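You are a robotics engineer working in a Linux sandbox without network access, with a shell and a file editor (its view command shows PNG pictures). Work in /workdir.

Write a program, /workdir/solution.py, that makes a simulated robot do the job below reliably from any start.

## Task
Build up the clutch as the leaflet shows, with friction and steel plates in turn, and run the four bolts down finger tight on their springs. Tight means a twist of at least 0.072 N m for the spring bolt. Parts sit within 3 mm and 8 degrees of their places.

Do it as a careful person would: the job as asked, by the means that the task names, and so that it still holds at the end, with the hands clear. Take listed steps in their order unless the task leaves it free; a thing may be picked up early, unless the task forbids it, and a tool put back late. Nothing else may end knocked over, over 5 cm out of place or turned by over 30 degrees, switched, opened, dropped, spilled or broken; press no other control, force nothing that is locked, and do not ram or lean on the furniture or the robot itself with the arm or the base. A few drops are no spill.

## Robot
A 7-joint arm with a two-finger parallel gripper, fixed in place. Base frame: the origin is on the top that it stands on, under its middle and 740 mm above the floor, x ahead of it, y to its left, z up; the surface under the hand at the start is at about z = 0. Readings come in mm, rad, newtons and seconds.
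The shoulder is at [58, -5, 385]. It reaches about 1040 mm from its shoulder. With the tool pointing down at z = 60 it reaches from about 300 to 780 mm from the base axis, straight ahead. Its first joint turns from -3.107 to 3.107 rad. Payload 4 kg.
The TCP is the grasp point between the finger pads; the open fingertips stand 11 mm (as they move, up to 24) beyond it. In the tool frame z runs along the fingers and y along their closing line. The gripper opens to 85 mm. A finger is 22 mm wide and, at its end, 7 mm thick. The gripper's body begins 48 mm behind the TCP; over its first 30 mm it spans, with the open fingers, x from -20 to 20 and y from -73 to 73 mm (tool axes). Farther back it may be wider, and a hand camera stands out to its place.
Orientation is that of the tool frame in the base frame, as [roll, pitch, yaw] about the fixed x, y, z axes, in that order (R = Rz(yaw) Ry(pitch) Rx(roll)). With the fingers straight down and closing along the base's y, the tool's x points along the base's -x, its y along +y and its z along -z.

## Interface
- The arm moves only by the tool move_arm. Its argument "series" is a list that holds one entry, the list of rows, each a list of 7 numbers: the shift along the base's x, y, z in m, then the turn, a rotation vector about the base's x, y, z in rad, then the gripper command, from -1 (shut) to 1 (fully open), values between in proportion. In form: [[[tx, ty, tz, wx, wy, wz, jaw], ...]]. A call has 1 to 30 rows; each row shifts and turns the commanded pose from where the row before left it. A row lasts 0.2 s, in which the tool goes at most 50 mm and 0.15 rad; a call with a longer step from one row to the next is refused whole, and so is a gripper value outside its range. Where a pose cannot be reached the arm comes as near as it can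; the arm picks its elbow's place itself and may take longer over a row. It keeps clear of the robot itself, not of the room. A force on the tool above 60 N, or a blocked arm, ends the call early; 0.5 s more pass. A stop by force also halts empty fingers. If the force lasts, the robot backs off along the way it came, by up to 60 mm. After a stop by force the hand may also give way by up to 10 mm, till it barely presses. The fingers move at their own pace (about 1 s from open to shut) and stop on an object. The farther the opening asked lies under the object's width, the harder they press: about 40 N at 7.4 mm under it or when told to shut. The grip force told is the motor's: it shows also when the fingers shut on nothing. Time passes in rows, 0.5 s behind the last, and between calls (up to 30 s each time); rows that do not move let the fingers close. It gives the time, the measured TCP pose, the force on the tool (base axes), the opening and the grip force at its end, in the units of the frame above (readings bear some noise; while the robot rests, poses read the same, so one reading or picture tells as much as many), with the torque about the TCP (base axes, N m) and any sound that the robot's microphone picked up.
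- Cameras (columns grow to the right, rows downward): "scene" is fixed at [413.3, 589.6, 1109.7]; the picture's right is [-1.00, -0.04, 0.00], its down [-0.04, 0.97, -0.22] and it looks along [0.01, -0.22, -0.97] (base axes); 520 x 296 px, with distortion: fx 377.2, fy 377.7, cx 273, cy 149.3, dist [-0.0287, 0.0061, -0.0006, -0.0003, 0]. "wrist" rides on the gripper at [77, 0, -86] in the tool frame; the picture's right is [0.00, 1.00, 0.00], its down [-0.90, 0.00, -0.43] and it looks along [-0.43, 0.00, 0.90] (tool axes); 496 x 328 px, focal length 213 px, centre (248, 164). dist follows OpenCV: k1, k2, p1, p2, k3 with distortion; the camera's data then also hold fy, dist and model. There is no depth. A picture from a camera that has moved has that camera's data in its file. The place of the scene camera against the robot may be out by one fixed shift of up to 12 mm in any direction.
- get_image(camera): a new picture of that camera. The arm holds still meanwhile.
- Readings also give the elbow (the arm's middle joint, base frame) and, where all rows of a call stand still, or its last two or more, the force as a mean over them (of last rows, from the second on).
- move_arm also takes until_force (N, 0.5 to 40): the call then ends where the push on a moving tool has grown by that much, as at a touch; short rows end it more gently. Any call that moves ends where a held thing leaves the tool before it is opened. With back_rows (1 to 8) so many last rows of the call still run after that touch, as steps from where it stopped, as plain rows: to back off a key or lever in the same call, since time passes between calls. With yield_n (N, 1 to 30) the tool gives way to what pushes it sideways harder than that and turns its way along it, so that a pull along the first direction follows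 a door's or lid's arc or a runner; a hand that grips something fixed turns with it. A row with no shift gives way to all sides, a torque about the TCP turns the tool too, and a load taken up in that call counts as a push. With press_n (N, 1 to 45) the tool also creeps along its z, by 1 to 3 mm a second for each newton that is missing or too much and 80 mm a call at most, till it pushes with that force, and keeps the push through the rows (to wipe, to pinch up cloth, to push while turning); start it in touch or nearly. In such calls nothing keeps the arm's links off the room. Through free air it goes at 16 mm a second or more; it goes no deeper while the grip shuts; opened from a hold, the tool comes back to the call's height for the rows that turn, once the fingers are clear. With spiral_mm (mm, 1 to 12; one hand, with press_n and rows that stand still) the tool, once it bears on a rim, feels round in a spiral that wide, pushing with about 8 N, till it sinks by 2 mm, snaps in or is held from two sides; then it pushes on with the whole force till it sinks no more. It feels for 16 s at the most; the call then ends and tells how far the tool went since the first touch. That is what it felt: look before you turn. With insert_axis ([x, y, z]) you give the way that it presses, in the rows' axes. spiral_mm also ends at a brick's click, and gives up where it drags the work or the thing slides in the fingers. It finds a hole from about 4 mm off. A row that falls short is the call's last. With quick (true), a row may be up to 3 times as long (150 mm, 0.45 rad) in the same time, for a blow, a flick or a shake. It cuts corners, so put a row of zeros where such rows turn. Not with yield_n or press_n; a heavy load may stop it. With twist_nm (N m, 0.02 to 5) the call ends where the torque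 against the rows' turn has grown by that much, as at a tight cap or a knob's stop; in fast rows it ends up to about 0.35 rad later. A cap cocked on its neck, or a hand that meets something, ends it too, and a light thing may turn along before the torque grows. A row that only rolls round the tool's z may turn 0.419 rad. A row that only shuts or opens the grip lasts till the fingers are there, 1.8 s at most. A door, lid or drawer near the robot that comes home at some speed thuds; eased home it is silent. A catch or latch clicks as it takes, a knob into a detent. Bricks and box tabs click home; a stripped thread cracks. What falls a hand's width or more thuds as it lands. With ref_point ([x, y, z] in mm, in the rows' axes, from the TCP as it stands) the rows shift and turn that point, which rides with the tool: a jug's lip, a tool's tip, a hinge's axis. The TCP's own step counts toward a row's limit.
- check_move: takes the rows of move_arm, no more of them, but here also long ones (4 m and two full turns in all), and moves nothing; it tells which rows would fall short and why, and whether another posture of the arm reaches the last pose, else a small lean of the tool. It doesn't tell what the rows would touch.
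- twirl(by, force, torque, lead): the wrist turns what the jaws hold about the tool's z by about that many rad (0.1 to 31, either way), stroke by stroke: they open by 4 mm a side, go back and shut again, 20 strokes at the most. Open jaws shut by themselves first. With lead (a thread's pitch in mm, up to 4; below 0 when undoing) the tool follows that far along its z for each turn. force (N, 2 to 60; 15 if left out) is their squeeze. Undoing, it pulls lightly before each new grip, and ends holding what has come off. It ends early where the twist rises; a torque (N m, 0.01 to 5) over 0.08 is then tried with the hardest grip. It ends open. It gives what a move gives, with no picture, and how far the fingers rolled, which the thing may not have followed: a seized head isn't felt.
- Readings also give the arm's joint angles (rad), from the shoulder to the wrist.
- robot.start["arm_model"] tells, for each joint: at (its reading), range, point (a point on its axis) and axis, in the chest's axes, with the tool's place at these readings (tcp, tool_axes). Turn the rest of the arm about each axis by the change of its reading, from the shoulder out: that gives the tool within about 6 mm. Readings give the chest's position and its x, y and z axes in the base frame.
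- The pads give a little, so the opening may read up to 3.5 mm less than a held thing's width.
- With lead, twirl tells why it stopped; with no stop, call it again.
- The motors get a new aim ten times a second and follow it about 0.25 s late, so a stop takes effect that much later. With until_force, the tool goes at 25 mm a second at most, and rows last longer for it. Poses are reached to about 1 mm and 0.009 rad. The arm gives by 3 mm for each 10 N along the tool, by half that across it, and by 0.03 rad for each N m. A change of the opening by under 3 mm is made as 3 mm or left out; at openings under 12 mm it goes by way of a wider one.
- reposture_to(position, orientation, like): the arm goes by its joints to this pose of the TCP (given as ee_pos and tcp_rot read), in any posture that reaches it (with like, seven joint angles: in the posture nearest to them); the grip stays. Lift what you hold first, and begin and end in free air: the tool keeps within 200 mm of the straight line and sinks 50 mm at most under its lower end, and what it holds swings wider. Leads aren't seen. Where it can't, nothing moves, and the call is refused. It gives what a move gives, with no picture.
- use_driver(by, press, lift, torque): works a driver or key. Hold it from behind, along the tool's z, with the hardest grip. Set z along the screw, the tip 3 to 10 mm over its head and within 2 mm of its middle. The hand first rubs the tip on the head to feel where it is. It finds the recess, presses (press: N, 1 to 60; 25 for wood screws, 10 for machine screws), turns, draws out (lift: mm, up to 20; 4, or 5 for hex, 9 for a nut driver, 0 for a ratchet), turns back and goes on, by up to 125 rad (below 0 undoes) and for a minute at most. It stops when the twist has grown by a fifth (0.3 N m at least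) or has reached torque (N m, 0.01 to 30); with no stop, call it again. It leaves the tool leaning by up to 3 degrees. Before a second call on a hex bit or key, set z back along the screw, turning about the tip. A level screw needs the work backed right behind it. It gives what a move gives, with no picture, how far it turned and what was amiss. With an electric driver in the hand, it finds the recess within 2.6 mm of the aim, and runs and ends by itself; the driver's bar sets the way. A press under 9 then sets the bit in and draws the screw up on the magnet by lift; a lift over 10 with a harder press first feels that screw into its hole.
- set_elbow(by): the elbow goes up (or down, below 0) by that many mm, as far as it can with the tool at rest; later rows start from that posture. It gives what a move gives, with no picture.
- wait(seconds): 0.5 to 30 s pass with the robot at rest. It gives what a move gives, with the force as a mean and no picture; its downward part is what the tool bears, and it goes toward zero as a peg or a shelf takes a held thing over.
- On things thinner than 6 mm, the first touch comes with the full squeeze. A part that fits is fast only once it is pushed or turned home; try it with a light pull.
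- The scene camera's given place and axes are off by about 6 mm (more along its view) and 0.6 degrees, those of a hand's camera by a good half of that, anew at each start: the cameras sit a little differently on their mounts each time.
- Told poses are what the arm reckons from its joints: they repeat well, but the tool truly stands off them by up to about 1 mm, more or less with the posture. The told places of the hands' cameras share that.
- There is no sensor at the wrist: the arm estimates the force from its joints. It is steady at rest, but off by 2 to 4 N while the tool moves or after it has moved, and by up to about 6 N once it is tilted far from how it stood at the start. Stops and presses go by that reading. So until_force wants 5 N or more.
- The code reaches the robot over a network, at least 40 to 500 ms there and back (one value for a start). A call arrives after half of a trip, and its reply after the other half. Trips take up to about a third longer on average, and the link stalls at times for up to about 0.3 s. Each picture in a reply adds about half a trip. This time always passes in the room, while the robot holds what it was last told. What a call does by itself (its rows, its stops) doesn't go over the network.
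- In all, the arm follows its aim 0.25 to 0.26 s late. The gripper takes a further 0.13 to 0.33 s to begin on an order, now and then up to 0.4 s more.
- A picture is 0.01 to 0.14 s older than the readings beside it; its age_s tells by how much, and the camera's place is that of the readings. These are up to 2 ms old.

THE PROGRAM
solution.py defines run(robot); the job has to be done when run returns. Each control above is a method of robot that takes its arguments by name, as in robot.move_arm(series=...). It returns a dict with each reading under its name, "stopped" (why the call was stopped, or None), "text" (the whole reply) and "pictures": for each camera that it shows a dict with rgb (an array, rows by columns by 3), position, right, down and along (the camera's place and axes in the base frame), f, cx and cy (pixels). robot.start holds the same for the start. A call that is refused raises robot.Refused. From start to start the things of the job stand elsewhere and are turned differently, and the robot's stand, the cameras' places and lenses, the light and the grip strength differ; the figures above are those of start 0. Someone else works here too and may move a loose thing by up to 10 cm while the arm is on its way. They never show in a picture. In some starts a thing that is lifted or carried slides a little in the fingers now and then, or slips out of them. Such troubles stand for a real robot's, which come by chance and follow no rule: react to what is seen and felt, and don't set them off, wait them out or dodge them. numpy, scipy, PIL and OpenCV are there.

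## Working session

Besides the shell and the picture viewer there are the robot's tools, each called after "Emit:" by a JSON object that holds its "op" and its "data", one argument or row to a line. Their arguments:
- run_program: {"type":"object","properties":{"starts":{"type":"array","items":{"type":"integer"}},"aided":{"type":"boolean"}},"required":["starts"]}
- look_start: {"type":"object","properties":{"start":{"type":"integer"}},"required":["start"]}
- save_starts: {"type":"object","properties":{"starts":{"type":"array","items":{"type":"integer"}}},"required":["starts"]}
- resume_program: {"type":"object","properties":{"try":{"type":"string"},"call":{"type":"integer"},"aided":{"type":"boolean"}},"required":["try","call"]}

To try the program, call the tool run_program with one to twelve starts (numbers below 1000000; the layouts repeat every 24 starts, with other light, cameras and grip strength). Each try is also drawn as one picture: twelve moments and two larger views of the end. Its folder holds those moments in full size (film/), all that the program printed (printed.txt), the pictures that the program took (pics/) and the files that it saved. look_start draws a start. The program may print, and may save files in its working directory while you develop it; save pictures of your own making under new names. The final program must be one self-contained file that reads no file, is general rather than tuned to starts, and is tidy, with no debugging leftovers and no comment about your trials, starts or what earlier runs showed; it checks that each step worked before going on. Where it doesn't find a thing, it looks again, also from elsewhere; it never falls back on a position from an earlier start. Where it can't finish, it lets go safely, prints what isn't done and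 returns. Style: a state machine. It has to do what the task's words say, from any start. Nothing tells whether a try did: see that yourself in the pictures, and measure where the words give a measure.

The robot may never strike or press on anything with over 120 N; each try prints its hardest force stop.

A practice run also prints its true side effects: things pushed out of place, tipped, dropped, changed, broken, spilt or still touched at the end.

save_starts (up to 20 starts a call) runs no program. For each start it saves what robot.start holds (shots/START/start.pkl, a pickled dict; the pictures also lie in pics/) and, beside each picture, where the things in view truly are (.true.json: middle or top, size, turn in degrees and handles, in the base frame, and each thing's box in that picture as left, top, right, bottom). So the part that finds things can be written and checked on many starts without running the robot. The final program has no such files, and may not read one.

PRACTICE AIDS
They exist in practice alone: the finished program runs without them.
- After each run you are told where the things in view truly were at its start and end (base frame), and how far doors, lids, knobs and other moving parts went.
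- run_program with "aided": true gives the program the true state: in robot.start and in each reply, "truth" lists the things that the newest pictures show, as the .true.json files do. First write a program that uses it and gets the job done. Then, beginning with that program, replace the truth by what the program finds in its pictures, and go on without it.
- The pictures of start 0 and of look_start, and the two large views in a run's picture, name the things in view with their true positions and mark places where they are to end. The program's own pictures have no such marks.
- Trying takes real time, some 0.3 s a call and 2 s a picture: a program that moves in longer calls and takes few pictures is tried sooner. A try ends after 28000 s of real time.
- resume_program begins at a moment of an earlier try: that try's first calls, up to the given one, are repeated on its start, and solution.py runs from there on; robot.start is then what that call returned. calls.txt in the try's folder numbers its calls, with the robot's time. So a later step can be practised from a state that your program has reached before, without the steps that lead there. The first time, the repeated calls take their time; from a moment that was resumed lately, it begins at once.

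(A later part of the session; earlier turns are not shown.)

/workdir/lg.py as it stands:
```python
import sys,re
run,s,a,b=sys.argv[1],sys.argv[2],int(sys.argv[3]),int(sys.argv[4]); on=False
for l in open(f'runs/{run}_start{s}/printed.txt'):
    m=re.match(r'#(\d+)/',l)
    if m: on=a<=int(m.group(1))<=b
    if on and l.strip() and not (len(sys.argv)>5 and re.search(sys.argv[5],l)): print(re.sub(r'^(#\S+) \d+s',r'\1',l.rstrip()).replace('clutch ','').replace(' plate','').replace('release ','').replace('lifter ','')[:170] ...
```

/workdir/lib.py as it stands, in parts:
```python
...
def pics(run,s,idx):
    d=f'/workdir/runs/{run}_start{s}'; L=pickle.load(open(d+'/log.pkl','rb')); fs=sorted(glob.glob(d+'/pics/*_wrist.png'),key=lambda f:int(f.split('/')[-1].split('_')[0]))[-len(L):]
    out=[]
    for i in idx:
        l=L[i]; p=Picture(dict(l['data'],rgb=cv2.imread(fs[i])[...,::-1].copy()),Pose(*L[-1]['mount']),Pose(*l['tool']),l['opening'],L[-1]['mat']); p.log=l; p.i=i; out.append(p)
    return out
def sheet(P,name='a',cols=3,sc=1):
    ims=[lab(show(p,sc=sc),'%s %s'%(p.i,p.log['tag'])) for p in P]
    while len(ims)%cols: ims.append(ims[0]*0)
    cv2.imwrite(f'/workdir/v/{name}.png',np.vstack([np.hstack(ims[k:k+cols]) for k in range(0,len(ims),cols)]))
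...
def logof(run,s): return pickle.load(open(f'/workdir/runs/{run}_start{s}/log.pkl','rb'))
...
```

View /workdir/v/a.png

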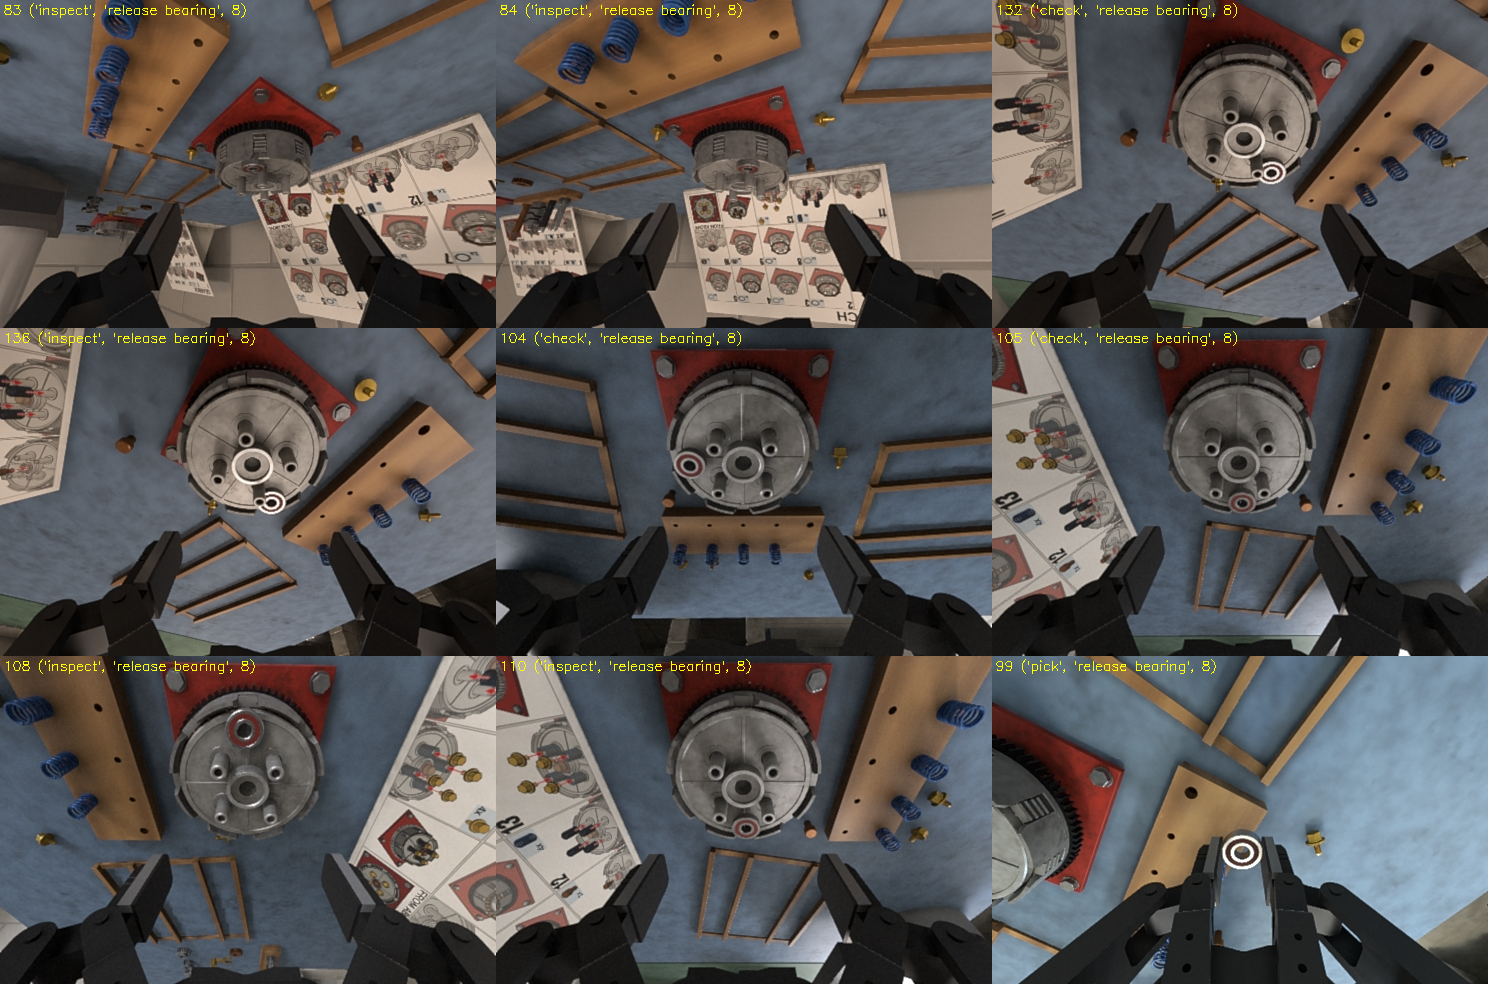

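```bash
cd /workdir && python lg.py 025 98 398 520 'hold|drift|seat' | head -50; echo ------101; python lg.py 025 101 360 420 'hold|drift|seat'| head -30; echo -----107; python lg.py 025 107 305 345 | head -20
```

```text
#398/115 inject pressure [85.1 -24.7 58.2]
#400/115 !! put ('pressure', 7) tcp [84.0 -24.5 144.3] w 0.00
Trouble: injected
#407/117 measure pressure 2 0.19 [93.7 -24.2 9.1] 0.00
#409/118 measure pressure 3 0.15 [76.6 -16.4 21.1] 0.00
#411/119 measure pressure 2 0.12 [83.1 -17.7 21.1] 0.00
#411/119 aslant 0.66 0.50 [172.7 -3.6 21.3] 21.38 2.34
#411/119 aslant 0.36 0.73 [5.6 -7.5 36.1] 37.54 -11.79
#411/119 aslant 0.00 0.00 [-2.2 7.4 4.4] 12.10 -7.76
#411/119 aslant 0.55 0.63 [-3.2 12.5 27.8] 18.96 -12.32
#411/119 aslant 0.35 0.52 [21.6 -4.5 57.9] 53.94 -4.62
#411/119 aslant 0.32 0.67 [10.6 4.4 42.4] 19.72 -6.57
#411/119 aslant 0.40 0.72 [10.6 -4.7 36.6] 15.16 -3.19
#411/119 aslant 0.35 0.66 [16.8 -4.7 57.8] 46.26 -3.64
#411/119 aslant 0.42 0.79 [8.7 -5.2 30.2] 31.96 -12.64
#411/119 aslant 0.41 0.75 [12.6 -0.8 33.0] 26.58 -7.87
#411/119 aslant 0.46 0.75 [4.2 10.8 34.1] 26.20 -11.73
#411/119 aslant 0.52 0.77 [6.0 4.0 26.5] 34.00 -7.95
#411/119 aslant 0.37 0.71 [7.2 12.8 33.6] 52.26 -16.60
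#411/119 aslant 0.35 0.75 [8.1 -7.5 35.5] 44.84 -11.19
#411/119 !! inspect ('pressure', 7) tcp [84.0 -25.7 133.6] w 85.00
Trouble: the pressure is not where it was thought to be
#418/122 search []
#434/130 search [('pre', [0, 0, 67])]
#442/134 check pressure False False inspect
#446/136 measure pressure 2 1.00 [-3.0 -4.6 28.2] 0.14
#446/136 ===== 7 pressure [-3.0 -4.6 28.2] tilt 0 2
#446/136 !! plan ('pressure', 7) tcp [-0.2 -0.9 188.9] w 85.00
Trouble: no way to grip the pressure
#455/140 check pressure False False inspect
#459/142 measure pressure 2 0.51 [0.6 0.1 63.3] 0.60
#461/143 measure pressure 3 0.52 [0.1 -0.1 63.2] 0.86
#461/143 ===== 7 pressure [0.1 -0.1 63.2] tilt 1 3
#461/143 plan basket 0.00 w 33.20 43.20 lean 0.86 [0.0 0.0 18.0] t 0.14
#464/144 hover pressure 0.51 [-0.2 -1.4 1.0 | -0.4 0.0 0.6]
#468/144 grip 0.00 33.20 [0.0 0.2 0.1 | 0.1 -0.1 0.1]
#468/144 !! pick ('pressure', 7) tcp [-0.2 -1.5 87.7] w 0.00
Trouble: the pressure was not gripped as planned
#479/148 check pressure False False inspect
#483/150 measure pressure 2 0.49 [0.6 0.2 63.4] 0.08
#485/151 measure pressure 3 0.53 [0.2 -0.0 63.0] 0.42
#487/152 block 0.89 [-0.5 -0.3 0.0 | 0.0 0.0 0.0]
#487/152 ===== 7 pressure [0.2 -0.0 63.0] tilt 0 3
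#487/152 plan basket 0.00 w 33.20 43.20 lean 0.42 [0.0 0.0 18.0] t 0.22
#490/153 hover pressure 0.55 [0.9 0.4 1.3 | -0.1 -0.4 0.4]
#493/153 grip 0.00 33.20 [0.3 0.2 -0.4 | -0.0 0.1 -0.1]
#493/153 !! pick ('pressure', 7) tcp [1.1 0.4 87.3] w 0.00
Trouble: the pressure was not gripped as planned
#504/157 check pressure False False inspect
#508/159 measure pressure 2 0.43 [3.0 1.7 69.7] 3.83
------101
#360/89 inject pressure [-37.9 -48.6 58.2]
#362/89 !! put ('pressure', 7) tcp [-38.2 -51.0 145.1] w 0.00
Trouble: injected
#369/91 measure pressure 2 0.25 [-29.5 -39.7 21.1] 0.00
#371/92 measure pressure 3 0.22 [-28.8 -38.8 21.1] 0.00
#373/93 measure pressure 2 0.23 [-42.0 -43.3 9.1] 0.00
#373/93 aslant 0.45 0.86 [3.8 -9.2 31.7] 33.79 -15.44
#373/93 aslant 0.48 0.68 [-5.0 6.4 30.9] 34.97 -13.20
#373/93 aslant 0.41 0.75 [12.4 2.7 34.3] 23.81 -7.73
#373/93 aslant 0.70 0.60 [-94.2 -93.1 13.0] 2.78 2.96
#373/93 aslant 0.46 0.73 [-5.8 -4.3 35.7] 5.80 -7.32
#373/93 aslant 0.84 0.76 [-4.9 -7.0 22.8] 11.60 -12.45
#373/93 aslant 0.40 0.78 [10.8 -2.9 37.2] 24.31 -11.70
#373/93 aslant 0.42 0.81 [-8.0 4.8 38.3] 28.69 -14.12
#373/93 aslant 0.50 0.79 [-7.7 -1.8 28.3] 38.69 -13.28
#373/93 aslant 0.31 0.75 [-1.9 -12.7 39.4] 6.49 -6.13
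#373/93 aslant 0.38 0.63 [9.9 -1.7 51.5] 16.61 -3.53
#373/93 aslant 0.73 0.73 [-7.3 -3.8 25.5] 8.83 -13.73
#373/93 aslant 0.39 0.73 [6.2 22.9 28.8] 34.81 -6.11
#373/93 aslant 0.40 0.73 [12.2 0.7 32.4] 31.98 -9.74
#373/93 !! inspect ('pressure', 7) tcp [-75.0 -85.7 121.6] w 84.80
Trouble: the pressure is not where it was thought to be
#380/96 search [('pre', [-95, -93, 22])]
#384/98 measure pressure 2 0.70 [-94.5 -93.0 22.1] 3.10
#384/98 ===== 7 pressure [-94.5 -93.0 22.1] tilt 3 2
      T pressure [-94.3 -93.4 10.0] yaw -117 tilt 178
#384/98 plan basket 0.00 w 33.20 43.20 lean 3.10 [0.0 0.0 18.0] t 0.08
#387/99 hover pressure 0.73 [0.0 -0.0 0.3 | -0.1 -0.2 -0.3]
#391/99 grip 0.00 33.20 [-0.2 0.5 0.6 | 0.1 0.1 -0.0]
#391/99 !! pick ('pressure', 7) tcp [-95.2 -92.7 46.3] w 0.00
-----107
#307/83 inject pressure [-13.5 2.5 58.2]
#309/83 !! put ('pressure', 7) tcp [-14.2 1.8 136.5] w 0.00
Trouble: injected
#316/85 seat pressure 0.27 0 [1.4 -0.5 10.4 | 0.7 -1.2 -0.0]
#320/87 seat pressure 0.33 0 [-2.1 0.6 1.9 | -4.0 0.6 -1.4]
#320/87 check pressure False False inspect
      T pressure [-13.6 1.4 96.0] yaw 179 tilt 0
#324/89 measure pressure 2 0.92 [-3.4 -5.6 28.7] 1.72
#326/90 block 0.84 [0.7 -0.4 0.0 | 0.0 0.0 0.1]
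#326/90 ===== 7 pressure [-3.4 -5.6 28.7] tilt 2 2
      T pressure [-13.6 1.4 96.0] yaw 179 tilt 0
#326/90 !! plan ('pressure', 7) tcp [-1.1 149.9 198.9] w 84.70
Trouble: no way to grip the pressure
#331/92 seat pressure 0.25 0 [0.9 -1.8 10.3 | 1.9 -1.2 -0.5]
#335/94 seat pressure 0.33 0 [0.8 0.4 9.3 | -0.6 2.2 0.1]
#335/94 check pressure False False inspect
      T pressure [-13.6 1.4 96.0] yaw 179 tilt 0
#339/96 measure pressure 2 0.73 [3.8 9.3 21.1] 0.00
#339/96 ===== 7 pressure [3.8 9.3 21.1] tilt 0 2
      T pressure [-13.6 1.4 96.0] yaw 179 tilt 0
```

```bash
cd /workdir && cat > t34.py <<'E'
exec(open('lib.py').read())
P=pics('025',98,[116,117,120])+pics('025',101,[94,97,98])+pics('025',107,[84,85,88])
sheet(P)
for s,i in ((98,161),(101,112),(107,123)):
    for l in logof('025',s)[::-1]:
        t=[t for t in l['truth'] or [] if 'pressure' in t['name']]
        if t: print(s,t[0]); break
E
python t34.py
```

```text
98 {'name': 'clutch pressure plate', 'centre': [512.0, -324.0, 18.0], 'size': [110.0, 110.0, 18.0], 'yaw': 171.0, 'tilt': 159, 'foot_top_z': [-18.0, 54.0]}
101 {'name': 'clutch pressure plate', 'centre': [463.0, 346.0, 10.0], 'size': [110.0, 110.0, 18.0], 'yaw': -27.0, 'tilt': 178, 'foot_top_z': [-2.0, 22.0]}
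107 {'name': 'clutch pressure plate', 'centre': [232.0, -376.0, 96.0], 'size': [110.0, 110.0, 18.0], 'yaw': 89.0, 'tilt': 0, 'foot_top_z': [87.0, 105.0]}
```

View /workdir/v/a.png

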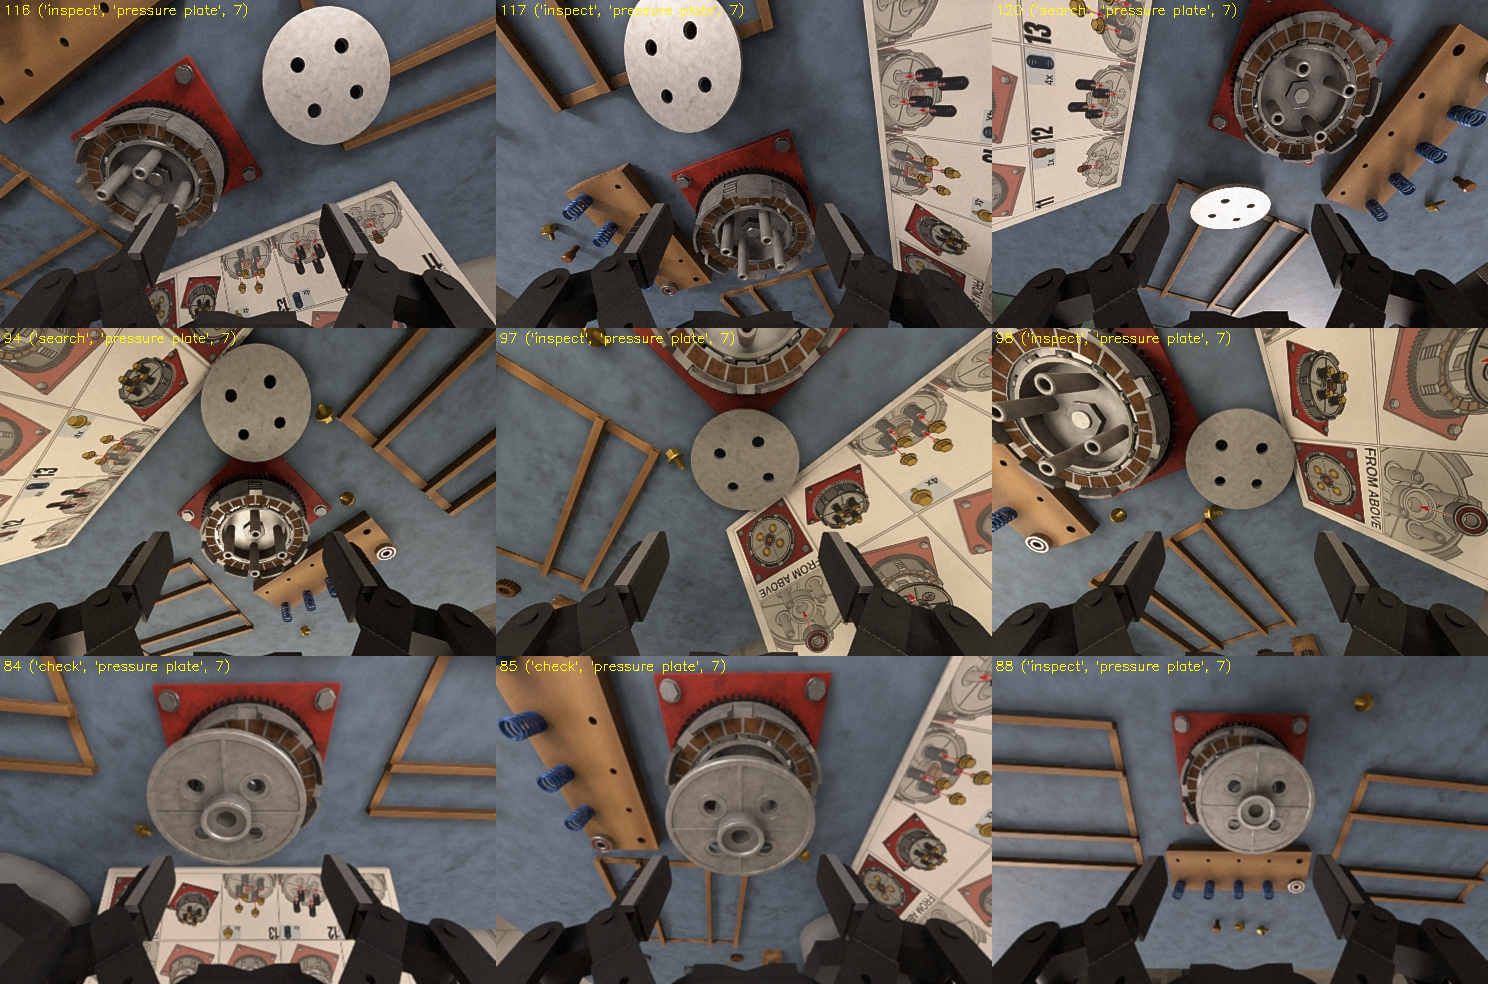

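```bash
cd /workdir && python lg.py 025 96 115 380 'hold|drift|aslant|hover|down|grip ' | head -75; echo ------100; python lg.py 025 100 218 345 'hold|drift|aslant'| head -50
```

```text
#115/33 inject steel [-7.3 -16.8 72.0]
#117/33 !! put ('steel', 1) tcp [-5.4 32.2 150.5] w 0.00
Trouble: injected
#124/35 seat steel 0.53 0.32 [0.7 0.1 -0.6 | -0.7 -0.2 0.0]
#129/37 seat steel 0.46 0.45 [-0.2 -0.3 -1.0 | 1.0 -0.6 -0.2]
#129/37 check steel False False inspect
#133/39 measure steel 2 0.37 [0.2 0.4 44.8] 0.70
#135/40 measure steel 3 0.33 [0.3 0.4 44.8] 0.81
#137/41 measure steel 2 0.33 [0.2 -0.2 45.0] 0.79
#139/42 block 0.89 [-0.5 -0.6 0.0 | 0.0 0.0 -0.1]
#139/42 ===== 1 steel [-45.4 -8.2 66.5] tilt 21 4
      T steel [-45.4 -7.1 66.0] yaw 134 tilt 21
#139/42 plan basket 0.00 w 14.50 24.50 lean 18.33 [-0.0 -0.0 16.6] t 3.18
#164/47 seat steel 0.53 1.00 [0.3 -0.4 0.1 | -0.5 0.2 -0.6]
#164/47 check steel True False choose
#168/49 measure friction 2 0.75 [231.9 -38.1 13.5] 0.00
#168/49 ===== 2 friction [231.9 -38.1 13.5] tilt 0 2
      T friction [232.7 -37.0 14.0] yaw -158 tilt 0
#168/49 plan basket 0.00 w 11.70 21.70 lean 5.00 [-0.0 -0.0 16.7] t 3.21
#190/54 seat friction 0.49 0.82 [0.5 -0.0 1.0 | 0.1 0.0 0.0]
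#190/54 check friction True False choose
#194/56 measure steel 2 0.88 [-196.7 197.8 13.0] 0.00
#194/56 ===== 3 steel [-196.7 197.8 13.0] tilt 0 2
      T steel [-196.5 199.8 13.0] yaw -176 tilt 0
#194/56 plan basket 0.00 w 14.00 24.00 lean 10.00 [0.0 -0.0 16.7] t 2.73
#207/58 inject steel [10.6 -24.4 72.0]
#209/58 !! put ('steel', 3) tcp [0.1 24.0 130.9] w 0.00
Trouble: injected
#216/60 seat steel 0.44 0.20 [-0.0 -0.4 0.8 | 2.1 -1.5 0.4]
#220/62 seat steel 0.48 0.31 [-0.6 -0.1 -0.9 | 0.6 -0.8 0.6]
#220/62 check steel False False inspect
      T steel [0.6 -0.1 46.0] yaw 60 tilt 0
#224/64 measure steel 2 0.27 [-0.5 0.0 49.2] 1.12
#226/65 measure steel 3 0.24 [-0.2 0.2 49.5] 0.86
#228/66 measure steel 2 0.22 [0.4 -0.4 49.5] 1.39
#228/66 !! inspect ('steel', 3) tcp [0.2 -0.9 172.0] w 84.90
Trouble: the steel is not where it was thought to be
#233/68 measure steel 2 0.88 [-343.4 216.3 13.0] 0.00
#233/68 ===== 3 steel [-343.4 216.3 13.0] tilt 0 2
      T steel [-343.5 217.7 13.0] yaw -154 tilt 0
#233/68 plan basket 0.00 w 14.50 24.50 lean 0.00 [0.0 0.0 16.6] t 0.20
#258/73 seat steel 0.30 0.94 [-0.4 -1.7 20.9 | -2.7 -0.8 -1.3]
#262/75 seat steel 0.33 0.81 [-1.2 -1.5 24.9 | -5.2 -0.7 0.1]
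#262/75 check steel False False inspect
      T steel [-0.4 -2.1 70.0] yaw 120 tilt 14
      T steel [0.6 -0.1 46.0] yaw 60 tilt 0
#266/77 measure steel 2 0.48 [0.4 -2.5 51.1] 11.26
#268/78 measure steel 3 0.45 [0.0 -2.3 50.3] 12.15
#270/79 measure steel 2 0.48 [0.2 -3.8 62.1] 12.22
#270/79 ===== 3 steel [-0.4 -2.7 70.3] tilt 13 4
      T steel [-0.4 -2.1 70.0] yaw 120 tilt 14
      T steel [0.6 -0.1 46.0] yaw 60 tilt 0
#270/79 plan basket 0.00 w 14.50 24.50 lean 13.41 [0.0 0.0 16.6] t 0.87
#294/84 seat steel 0.30 0.90 [0.5 -0.9 14.4 | 2.2 -2.6 -1.7]
#298/86 seat steel 0.36 0.79 [0.3 -1.5 25.0 | -5.1 -0.6 -0.6]
#298/86 check steel False False inspect
      T steel [1.6 -1.1 70.0] yaw 120 tilt 14
      T steel [0.6 -0.1 46.0] yaw 60 tilt 0
#302/88 measure steel 2 0.57 [1.8 -3.1 56.5] 7.23
#304/89 block 0.91 [0.6 0.8 0.0 | 0.0 0.0 0.1]
#304/89 ===== 3 steel [1.8 -3.1 56.5] tilt 7 2
      T steel [1.6 -1.1 70.0] yaw 120 tilt 14
      T steel [0.6 -0.1 46.0] yaw 60 tilt 0
#304/89 !! plan ('steel', 3) tcp [-5.2 152.2 199.2] w 85.20
#309/91 seat steel 0.64 0.95 [0.8 -2.3 20.1 | -13.6 -0.2 -0.8]
#313/93 seat steel 0.38 0.74 [0.3 -1.6 26.2 | -3.7 0.9 -0.7]
#313/93 check steel False False inspect
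      T steel [1.6 -1.1 70.0] yaw 120 tilt 14
      T steel [0.6 -0.1 46.0] yaw 60 tilt 0
#317/95 measure steel 2 0.45 [1.6 -3.6 57.8] 11.51
#319/96 measure steel 3 0.38 [1.4 -3.2 51.0] 10.96
#321/97 measure steel 2 0.49 [0.6 -3.0 59.0] 5.51
#321/97 ===== 3 steel [0.9 -2.4 70.1] tilt 14 4
      T steel [1.6 -1.1 70.0] yaw 120 tilt 14
      T steel [0.6 -0.1 46.0] yaw 60 tilt 0
------100
#219/58 inject steel [-4.2 -35.4 72.0]
#221/58 !! put ('steel', 3) tcp [-52.3 -27.8 142.7] w 0.00
Trouble: injected
#228/60 seat steel 0.60 0.29 [0.6 0.2 -1.0 | 0.7 1.2 0.3]
#232/62 seat steel 0.56 0.43 [0.4 -0.0 6.3 | 0.3 -0.2 0.1]
#232/62 check steel False False inspect
      T steel [0.4 0.1 46.0] yaw -120 tilt 0
#236/64 measure steel 2 0.17 [0.5 0.5 49.3] 0.74
#238/65 measure steel 3 0.23 [0.6 0.2 49.2] 0.66
#240/66 measure steel 2 0.24 [-0.0 -0.5 49.6] 1.00
#242/67 block 0.96 [0.5 -0.2 0.0 | 0.0 0.0 0.0]
#242/67 ===== 3 steel [-1.9 -51.9 46.8] tilt 57 4
      T steel [-2.7 -51.9 47.0] yaw 177 tilt 57
#242/67 plan basket 0.00 w 14.63 24.63 lean 46.82 [0.0 -0.0 16.6] t 4.66
#243/67 !! pick ('steel', 3) tcp [-17.5 144.1 199.1] w 24.90
Trouble: a pose is out of reach
#249/69 measure steel 2 0.25 [-2.4 -36.2 48.0] 7.98
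#251/70 measure steel 3 0.24 [-0.4 -39.6 49.1] 2.55
#253/71 measure steel 2 0.33 [-3.8 -41.0 39.2] 12.29
#253/71 ===== 3 steel [-2.0 -51.9 46.6] tilt 57 4
      T steel [-2.7 -51.9 47.0] yaw 177 tilt 57
#253/71 plan basket 0.00 w 14.63 24.63 lean 46.68 [-0.0 0.0 16.6] t 4.82
#254/71 !! pick ('steel', 3) tcp [-8.7 -68.0 207.9] w 24.40
Trouble: a pose is out of reach
#259/73 measure steel 2 0.25 [-1.4 -43.3 52.2] 7.66
#261/74 measure steel 3 0.27 [-0.1 -39.0 52.2] 3.65
#263/75 measure steel 2 0.31 [0.2 -37.0 40.3] 5.28
#263/75 ===== 3 steel [-1.9 -51.9 46.9] tilt 57 4
      T steel [-2.7 -51.9 47.0] yaw 177 tilt 57
#263/75 plan basket 0.00 w 14.63 24.63 lean 46.71 [0.0 -0.0 16.6] t 4.10
#264/75 !! pick ('steel', 3) tcp [16.7 -51.5 166.8] w 24.90
Trouble: a pose is out of reach
#270/77 measure steel 2 0.16 [5.9 -46.9 50.7] 5.11
#272/78 measure steel 3 0.28 [-0.2 -38.6 43.1] 8.61
#274/79 measure steel 2 0.33 [-0.5 -38.5 46.5] 6.70
#276/80 block 0.93 [0.0 -0.1 0.0 | 0.0 0.0 -0.1]
#276/80 ===== 3 steel [-1.9 -51.9 46.6] tilt 57 4
      T steel [-2.7 -51.9 47.0] yaw 177 tilt 57
#276/80 plan basket 0.00 w 14.63 24.63 lean 46.70 [-0.0 0.0 16.6] t 6.59
#277/80 !! pick ('steel', 3) tcp [-17.7 143.7 198.9] w 24.40
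Trouble: a pose is out of reach
#283/82 measure steel 2 0.22 [-12.9 -43.9 42.1] 7.88
#285/83 measure steel 3 0.24 [0.1 -38.8 49.7] 3.38
#287/84 measure steel 2 0.38 [-1.9 -41.0 47.5] 8.08
#287/84 !! inspect ('steel', 3) tcp [-8.7 -68.2 208.0] w 84.70
Trouble: the steel is not where it was thought to be
#291/86 measure steel 2 0.87 [-375.5 91.9 13.0] 0.00
#291/86 ===== 3 steel [-375.5 91.9 13.0] tilt 0 2
      T steel [-375.5 92.7 13.0] yaw -141 tilt 0
#291/86 plan basket 0.00 w 14.50 24.50 lean 20.00 [0.0 -0.0 18.1] t 1.94
```

```bash
cd /workdir && cat > t34.py <<'E'
exec(open('lib.py').read())
P=pics('025',96,[59,60,63,64,65,66])+pics('025',100,[63,64,65])
sheet(P)
for s,i in ((96,64),):
    for l in logof('025',s)[i:i+1]:
        print([t for t in l['truth'] or [] if 'steel' in t['name']])
E
python t34.py; python lg.py 025 96 228 228 | head -20
```

```text
[{'name': 'steel plate', 'centre': [391.0, 175.0, 46.0], 'size': [111.0, 111.0, 2.0], 'yaw': 168.0, 'tilt': 55, 'foot_top_z': [-13.0, 105.0]}, {'name': 'steel plate', 'centre': [46.0, 447.0, 13.0], 'size': [111.0, 111.0, 2.0], 'yaw': -154.0, 'tilt': 0, 'foot_top_z': [12.0, 14.0]}, {'name': 'steel plate', 'centre': [390.0, 229.0, 46.0], 'size': [111.0, 111.0, 2.0], 'yaw': 60.0, 'tilt': 0, 'foot_top_z': [45.0, 47.0]}]
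#228/66 measure steel 2 0.22 [0.4 -0.4 49.5] 1.39
#228/66 aslant 0.43 0.87 [-0.0 -53.0 43.0] 55.34 -1.34
#228/66 aslant 0.32 0.84 [-4.9 -33.6 51.3] 68.26 -6.50
#228/66 aslant 0.32 0.78 [3.8 -13.3 44.2] 24.11 -13.39
#228/66 aslant 0.33 0.61 [-0.9 -10.2 43.7] 20.08 -14.57
#228/66 aslant 0.37 0.70 [-5.5 5.6 35.3] 27.94 -8.18
#228/66 aslant 0.39 0.47 [-1.9 -6.1 48.0] 13.76 -0.87
#228/66 aslant 0.41 0.74 [-6.7 -5.8 32.8] 26.63 -8.46
#228/66 aslant 0.33 0.67 [5.8 -8.7 36.7] 24.79 -7.05
#228/66 aslant 0.54 0.27 [-0.3 0.1 48.5] 0.51 5.07
#228/66 aslant 0.37 0.59 [-8.6 -5.8 48.3] 24.71 -13.98
#228/66 aslant 0.34 0.72 [3.6 -9.3 45.6] 26.57 -15.62
#228/66 aslant 0.38 0.73 [3.8 -12.9 35.6] 25.80 -7.53
#228/66 aslant 0.35 0.75 [-4.0 10.4 47.3] 30.28 -11.62
#228/66 aslant 0.31 0.44 [-2.2 -6.3 36.6] 9.11 -8.61
#228/66 !! inspect ('steel', 3) tcp [0.2 -0.9 172.0] w 84.90
Trouble: the steel is not where it was thought to be
```

View /workdir/v/a.png

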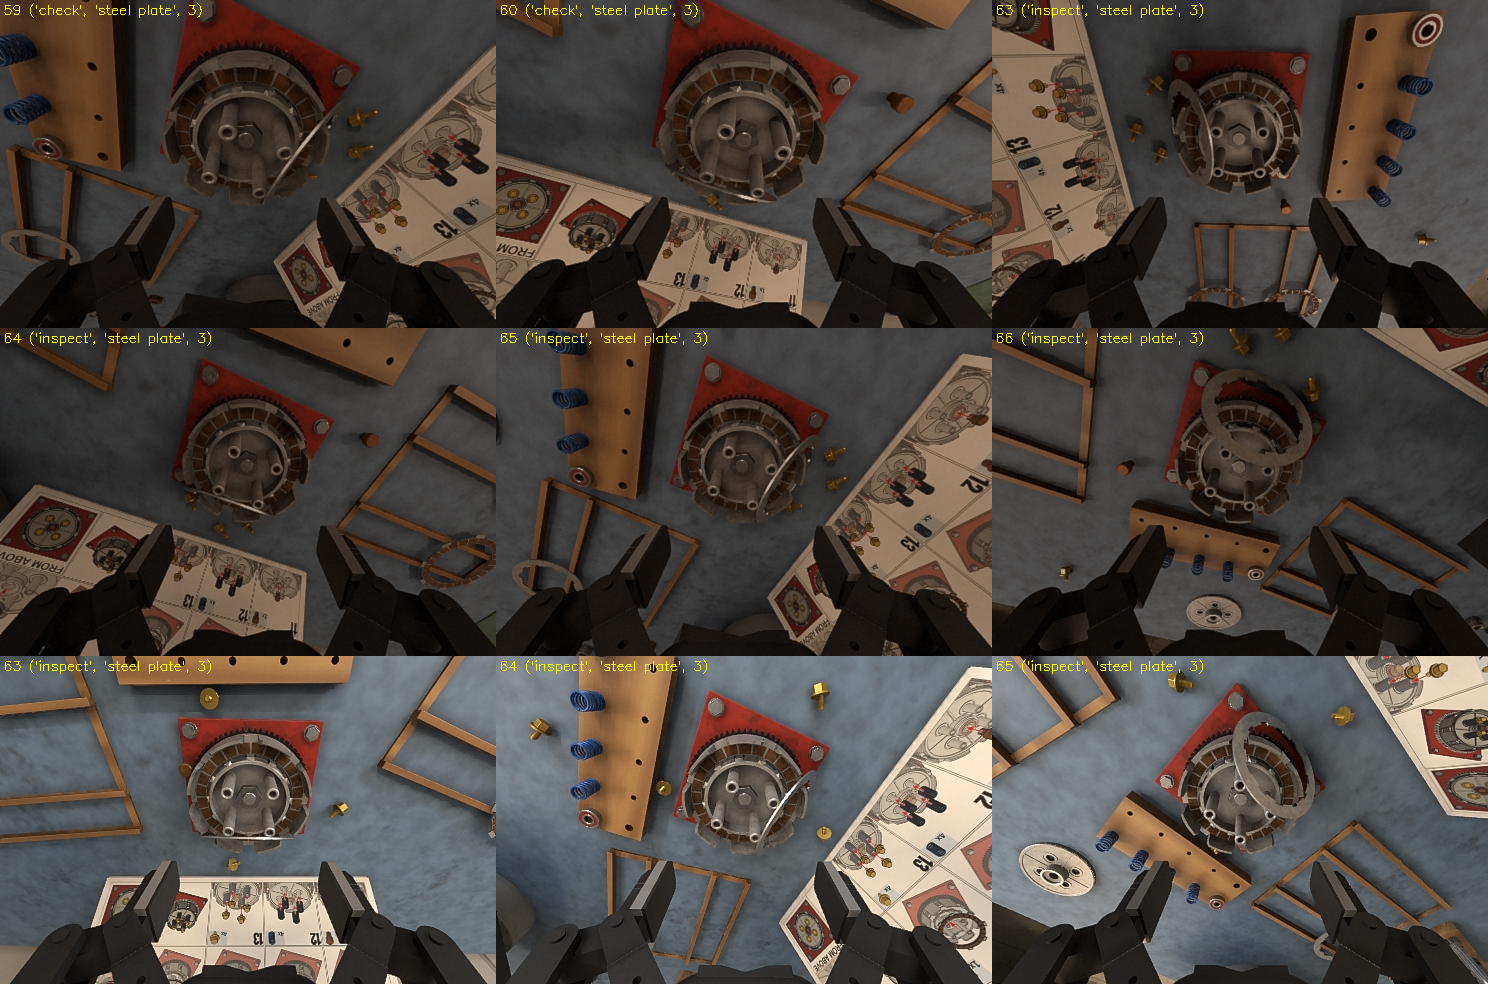

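```bash
cd /workdir && python lg.py 025 99 1385 1430 'hold|drift' | head -24; echo ------102; python lg.py 025 102 948 1040 'hold|drift'| head -30;python lg.py 025 102 1380 1430 'hold|drift'| tail -8; echo -----104; python lg.py 025 104 812 990 'hold|drift|hover|seat|block' | cut -c1-110 | awk 'NR<8 || NR>38' | head -50; echo ----106;  python lg.py 025 106 742 775 'hold|drift' | head -20
```

```text
#1388/380 inject bolt [-2.3 -21.2 96.5]
#1390/380 !! put ('bolt', 15) tcp [-2.2 -22.0 169.4] w 0.00
Trouble: injected
#1397/382 seat bolt 0.00 0 [-1.7 -0.7 -4.0 | 1.0 -2.4 0.1]
#1401/384 seat bolt 0.05 0 [-0.4 -1.6 24.5 | 8.4 3.9 0.3]
#1401/384 check bolt False False inspect
#1405/386 measure bolt 2 0.00 [-21.0 -18.4 86.1] 0.00
#1407/387 measure bolt 3 0.10 [-2.1 -6.8 111.6] 61.00
#1409/388 measure bolt 2 0.00 [-21.4 -38.0 99.0] 0.00
#1409/388 !! inspect ('bolt', 15) tcp [-23.1 -20.0 172.8] w 85.20
Trouble: the bolt is not where it was thought to be
#1414/390 measure bolt 2 0.79 [-27.3 -125.7 10.1] 110.00
#1414/390 ===== 15 bolt [-27.3 -125.7 10.1] tilt 110 2
      T spring bolt [-27.3 -126.5 10.0] yaw -84 tilt 112
#1414/390 plan bench 61.00 w 19.00 29.00 lean 5.00 [0.0 0.0 17.0] t 1.04
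#1417/391 hover bolt 0.91 [0.0 0.5 0.0 | -0.0 -0.0 -2.1]
#1420/391 grip 18.40 19.00 [0.7 -0.3 -0.2 | 0.1 0.1 0.1]
Not done: fit a bolt, fit a bolt, fit a bolt, tighten a bolt, tighten a bolt, tighten a bolt
#1428/392 end 15 cpu 199.45
------102
#949/238 inject bolt [23.9 9.1 96.5]
#951/238 !! put ('bolt', 14) tcp [23.0 7.6 161.6] w 0.00
Trouble: injected
#958/240 seat bolt 0.00 0 [-0.8 -0.2 20.9 | 7.4 -15.3 -0.4]
#962/242 seat bolt 0.09 0 [5.5 -0.2 18.1 | 2.8 18.8 0.1]
#962/242 check bolt False False inspect
#966/244 measure bolt 2 0.00 [41.0 5.4 107.7] 61.00
#968/245 measure bolt 3 0.11 [37.6 1.9 110.7] 110.00
#970/246 measure bolt 2 0.00 [19.2 22.4 92.4] 110.00
#970/246 !! inspect ('bolt', 14) tcp [16.7 20.2 172.9] w 85.30
Trouble: the bolt is not where it was thought to be
#975/248 measure bolt 2 0.80 [134.0 260.6 10.1] 110.00
#975/248 ===== 14 bolt [134.0 260.6 10.1] tilt 110 2
      T spring bolt [133.1 260.6 10.0] yaw 99 tilt 112
#975/248 plan bench 61.00 w 19.00 29.00 lean 10.00 [0.0 0.0 17.0] t 0.32
#978/249 hover bolt 0.89 [-0.3 -0.1 0.0 | -0.0 0.0 -0.5]
#982/249 grip 18.80 19.00 [0.6 0.5 -0.4 | -0.0 0.0 -0.2]
#991/250 down False [-0.3 -0.4 -0.3 | -0.1 0.0 -0.1] [1.7 1.0 -1.0]
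#998/252 measure bolt 2 0.80 [11.7 356.9 8.0] 61.00
#1000/253 block 0.84 [0.0 -0.2 0.0 | 0.0 0.0 0.0]
#1000/253 ===== 14 bolt [11.7 356.9 8.0] tilt 61 2
      T spring bolt [10.4 357.0 7.0] yaw -6 tilt 61
#1000/253 plan block 0.00 w 19.00 29.00 lean 15.00 [4.0 0.0 20.0] t 3.72
#1004/254 hover bolt 0.84 [0.2 0.3 0.0 | -0.0 0.0 1.1]
#1008/254 grip 18.80 19.00 [-0.4 -0.2 0.0 | -0.0 0.2 0.0]
#1013 REFUSED [1.53, 0.74, -0.5, 1.9, -2.22, -0.76, 0.97] [0.99, 0.86, -0.26, 1.83, -1.51, 0.21, 0.3] [4.0, 445.0, 150.0] [182.0, 584.0, 131.0] True  it found no way ther
#1026/256 down True [0.6 -0.4 3.9 | 0.1 -0.1 0.2] [0.4 0.5 0.5]
#1027/256 spiral [-3.6 1.5 -1.6 | 0.1 0.7 1.1] [1.5 -0.5 0.8] stopped in row 2: it sank and bears again, or is held from two sides; the commanded pose is now the measured
#1030/256 !! inspect ('bolt', 14) tcp [-100.7 113.1 69.6] w 84.70
Trouble: no view of a place
#1414/323 twirl 7.99 [-0.3 -0.9 5.5] 0.49 21.20
#1416/323 twirl 7.99 [0.2 -0.7 6.4] 0.91 19.70
#1418/323 twirl 1.94 [0.0 -0.1 6.1] 0.25 21.20 the twist at the wrist rose to the torque asked for
#1420/323 twirl 2.25 [-0.1 -0.1 5.7] 0.34 20.30 the twist at the wrist rose to the torque asked for
#1427/325 seat bolt 0.93 0 [0.2 0.5 1.2 | 1.3 -1.0 0.1]
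#1427/325 check bolt True True choose
#1427/325 timeup
#1427/325 end 17 cpu 275.35
-----104
#814/221 check spring True False choose
#820/223 measure bolt 2 0.84 [60.3 -43.2 18.1] 110.00
#820/223 ===== 14 bolt [60.3 -43.2 18.1] tilt 110 2
      T spring bolt [59.7 -43.7 18.0] yaw 160 tilt 112
#820/223 !! plan ('bolt', 14) tcp [69.9 -39.5 95.5] w 85.20
Trouble: no way to grip the bolt
#828/225 measure bolt 2 0.83 [60.2 -43.5 18.1] 110.00
#935/250 measure bolt 2 0.00 [42.3 -0.4 76.3] 0.00
#935/250 !! inspect ('bolt', 14) tcp [23.0 21.5 172.9] w 85.20
Trouble: the bolt is not where it was thought to be
#941/252 measure bolt 2 0.00 [-10.3 -108.1 42.5] 110.00
#943/253 measure bolt 3 0.12 [-8.2 -108.7 44.0] 110.00
#945/254 measure bolt 2 0.00 [17.1 -113.4 8.0] 61.00
#945/254 !! inspect ('bolt', 14) tcp [17.0 -121.3 88.0] w 85.20
Trouble: the bolt is not where it was thought to be
#951/256 measure bolt 2 0.00 [77.6 -141.9 42.6] 110.00
#953/257 measure bolt 3 0.06 [76.3 -141.0 43.4] 110.00
#956/258 measure bolt 2 0.00 [64.2 -114.3 8.0] 61.00
#956/258 !! inspect ('bolt', 14) tcp [67.1 -115.4 87.7] w 85.20
Trouble: the bolt is not where it was thought to be
#962/260 measure bolt 2 0.83 [60.1 -43.3 18.1] 110.00
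#962/260 ===== 14 bolt [60.1 -43.3 18.1] tilt 110 2
      T spring bolt [59.7 -43.7 18.0] yaw 160 tilt 112
#962/260 !! plan ('bolt', 14) tcp [63.1 -41.8 96.0] w 85.20
Trouble: no way to grip the bolt
#968/262 measure bolt 2 0.84 [60.2 -43.3 18.1] 110.00
#968/262 ===== 14 bolt [60.2 -43.3 18.1] tilt 110 2
      T spring bolt [59.7 -43.7 18.0] yaw 160 tilt 112
#968/262 !! plan ('bolt', 14) tcp [57.6 -36.1 95.2] w 85.20
Trouble: no way to grip the bolt
#976/264 measure bolt 2 0.82 [60.2 -43.0 18.1] 110.00
#979/265 ===== 14 bolt [60.2 -43.0 18.1] tilt 110 2
#979/265 !! plan ('bolt', 14) tcp [0.3 151.7 199.7] w 85.20
Trouble: no way to grip the bolt
#986/267 measure bolt 2 0.84 [60.2 -43.1 18.1] 110.00
#986/267 ===== 14 bolt [60.2 -43.1 18.1] tilt 110 2
      T spring bolt [59.7 -43.7 18.0] yaw 160 tilt 112
#986/267 !! plan ('bolt', 14) tcp [63.3 -41.5 95.7] w 85.20
Trouble: no way to grip the bolt
Not done: fit a bolt, fit a bolt, fit a bolt, fit a bolt, tighten a bolt, tighten a bolt, tighten a bolt, tigh
#987/267 end 14 cpu 560.92
----106
#742/192 inject spring [-22.0 -29.3 63.4]
#744/192 !! put ('spring', 12) tcp [-21.5 -31.4 162.9] w 0.00
Trouble: injected
#751/194 measure spring 2 -0.08 [-12.3 -30.5 45.1] 90.00
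#753/195 measure spring 3 -0.08 [-8.9 -32.2 45.5] 90.00
#755/196 measure spring 2 0.21 [-21.7 -37.0 49.7] 90.00
#755/196 !! inspect ('spring', 12) tcp [-22.0 -22.0 129.6] w 85.20
Trouble: the spring is not where it was thought to be
#758/197 block 0.99 [0.3 -0.1 0.0 | 0.0 0.0 0.0]
#764/200 search [('spr', [-5, 35, 70]), ('spr', [-26, -82, 18])]
#768/202 measure spring 2 0.88 [-6.0 35.4 72.2] 90.00
#768/202 ===== 12 spring [-6.0 35.4 72.2] tilt 90 2
      T spring [-6.5 34.6 72.0] yaw 55 tilt 90
#768/202 !! plan ('spring', 12) tcp [-1.8 35.5 147.8] w 85.20
Trouble: no way to grip the spring
#773/204 measure spring 2 0.59 [-6.3 35.8 72.2] 90.00
#773/204 ===== 12 spring [-6.3 35.8 72.2] tilt 90 2
      T spring [-6.5 34.6 72.0] yaw 55 tilt 90
#773/204 !! plan ('spring', 12) tcp [-4.4 32.8 149.7] w 85.20
Trouble: no way to grip the spring
```

```bash
cd /workdir && grep -m1 learn runs/025_start104/printed.txt | cut -c1-700; ls -d runs/*_start8; grep -h -m1 learn runs/0{16,17,18,19,20,21,22,23}_start8/printed.txt | cut -c1-700; cat > t34.py <<'E'
exec(open('lib.py').read())
P=pics('025',104,[222,223,224,247,248,249])+pics('025',106,[201,202,203])
sheet(P)
E
python t34.py
```

```text
#27/12 76s learn [('fri', [351, -65, 8]), ('fri', [261, 138, 14]), ('fri', [207, -9, 11]), ('fri', [406, 82, 14]), ('ste', [-207, 49, 14]), ('ste', [-208, 205, 14]), ('pre', [-367, 216, 23]), ('rel', [-92, 173, 24]), ('spr', [2, 173, 33]), ('spr', [47, 174, 33]), ('spr', [-44, 176, 33]), ('spr', [93, 173, 33]), ('bol', [67, -41, 18]), ('bol', [64, -117, 10]), ('bol', [111, 262, 4]), ('bol', [14, -115, 10]), ('lif', [15, 288, 24])]
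runs/010_start8
runs/011_start8
runs/014_start8
runs/016_start8
#27/12 74s learn [('fri', [206, -9, 13]), ('fri', [352, -63, 5]), ('fri', [407, 83, 14]), ('fri', [260, 138, 14]), ('ste', [-207, 48, 14]), ('ste', [-208, 204, 14]), ('pre', [-368, 215, 23]), ('rel', [-92, 173, 24]), ('spr', [2, 173, 33]), ('spr', [46, 173, 33]), ('spr', [-46, 174, 33]), ('spr', [92, 175, 33]), ('bol', [66, -41, 18]), ('bol', [64, -119, 4]), ('bol', [111, 262, 4]), ('bol', [14, -115, 10]), ('lif', [15, 290, 18])]grep: runs/017_start8/printed.txt: No such file or directory
grep: runs/018_start8/printed.txt: No such file or directory
grep: runs/019_start8/printed.txt: No such file or directory
grep: runs/020_start8/printed.txt: No such file or directory
grep: runs/021_start8/printed.txt: No such file or directory
grep: runs/022_start8/printed.txt: No such file or directory
grep: runs/023_start8/printed.txt: No such file or directory
```

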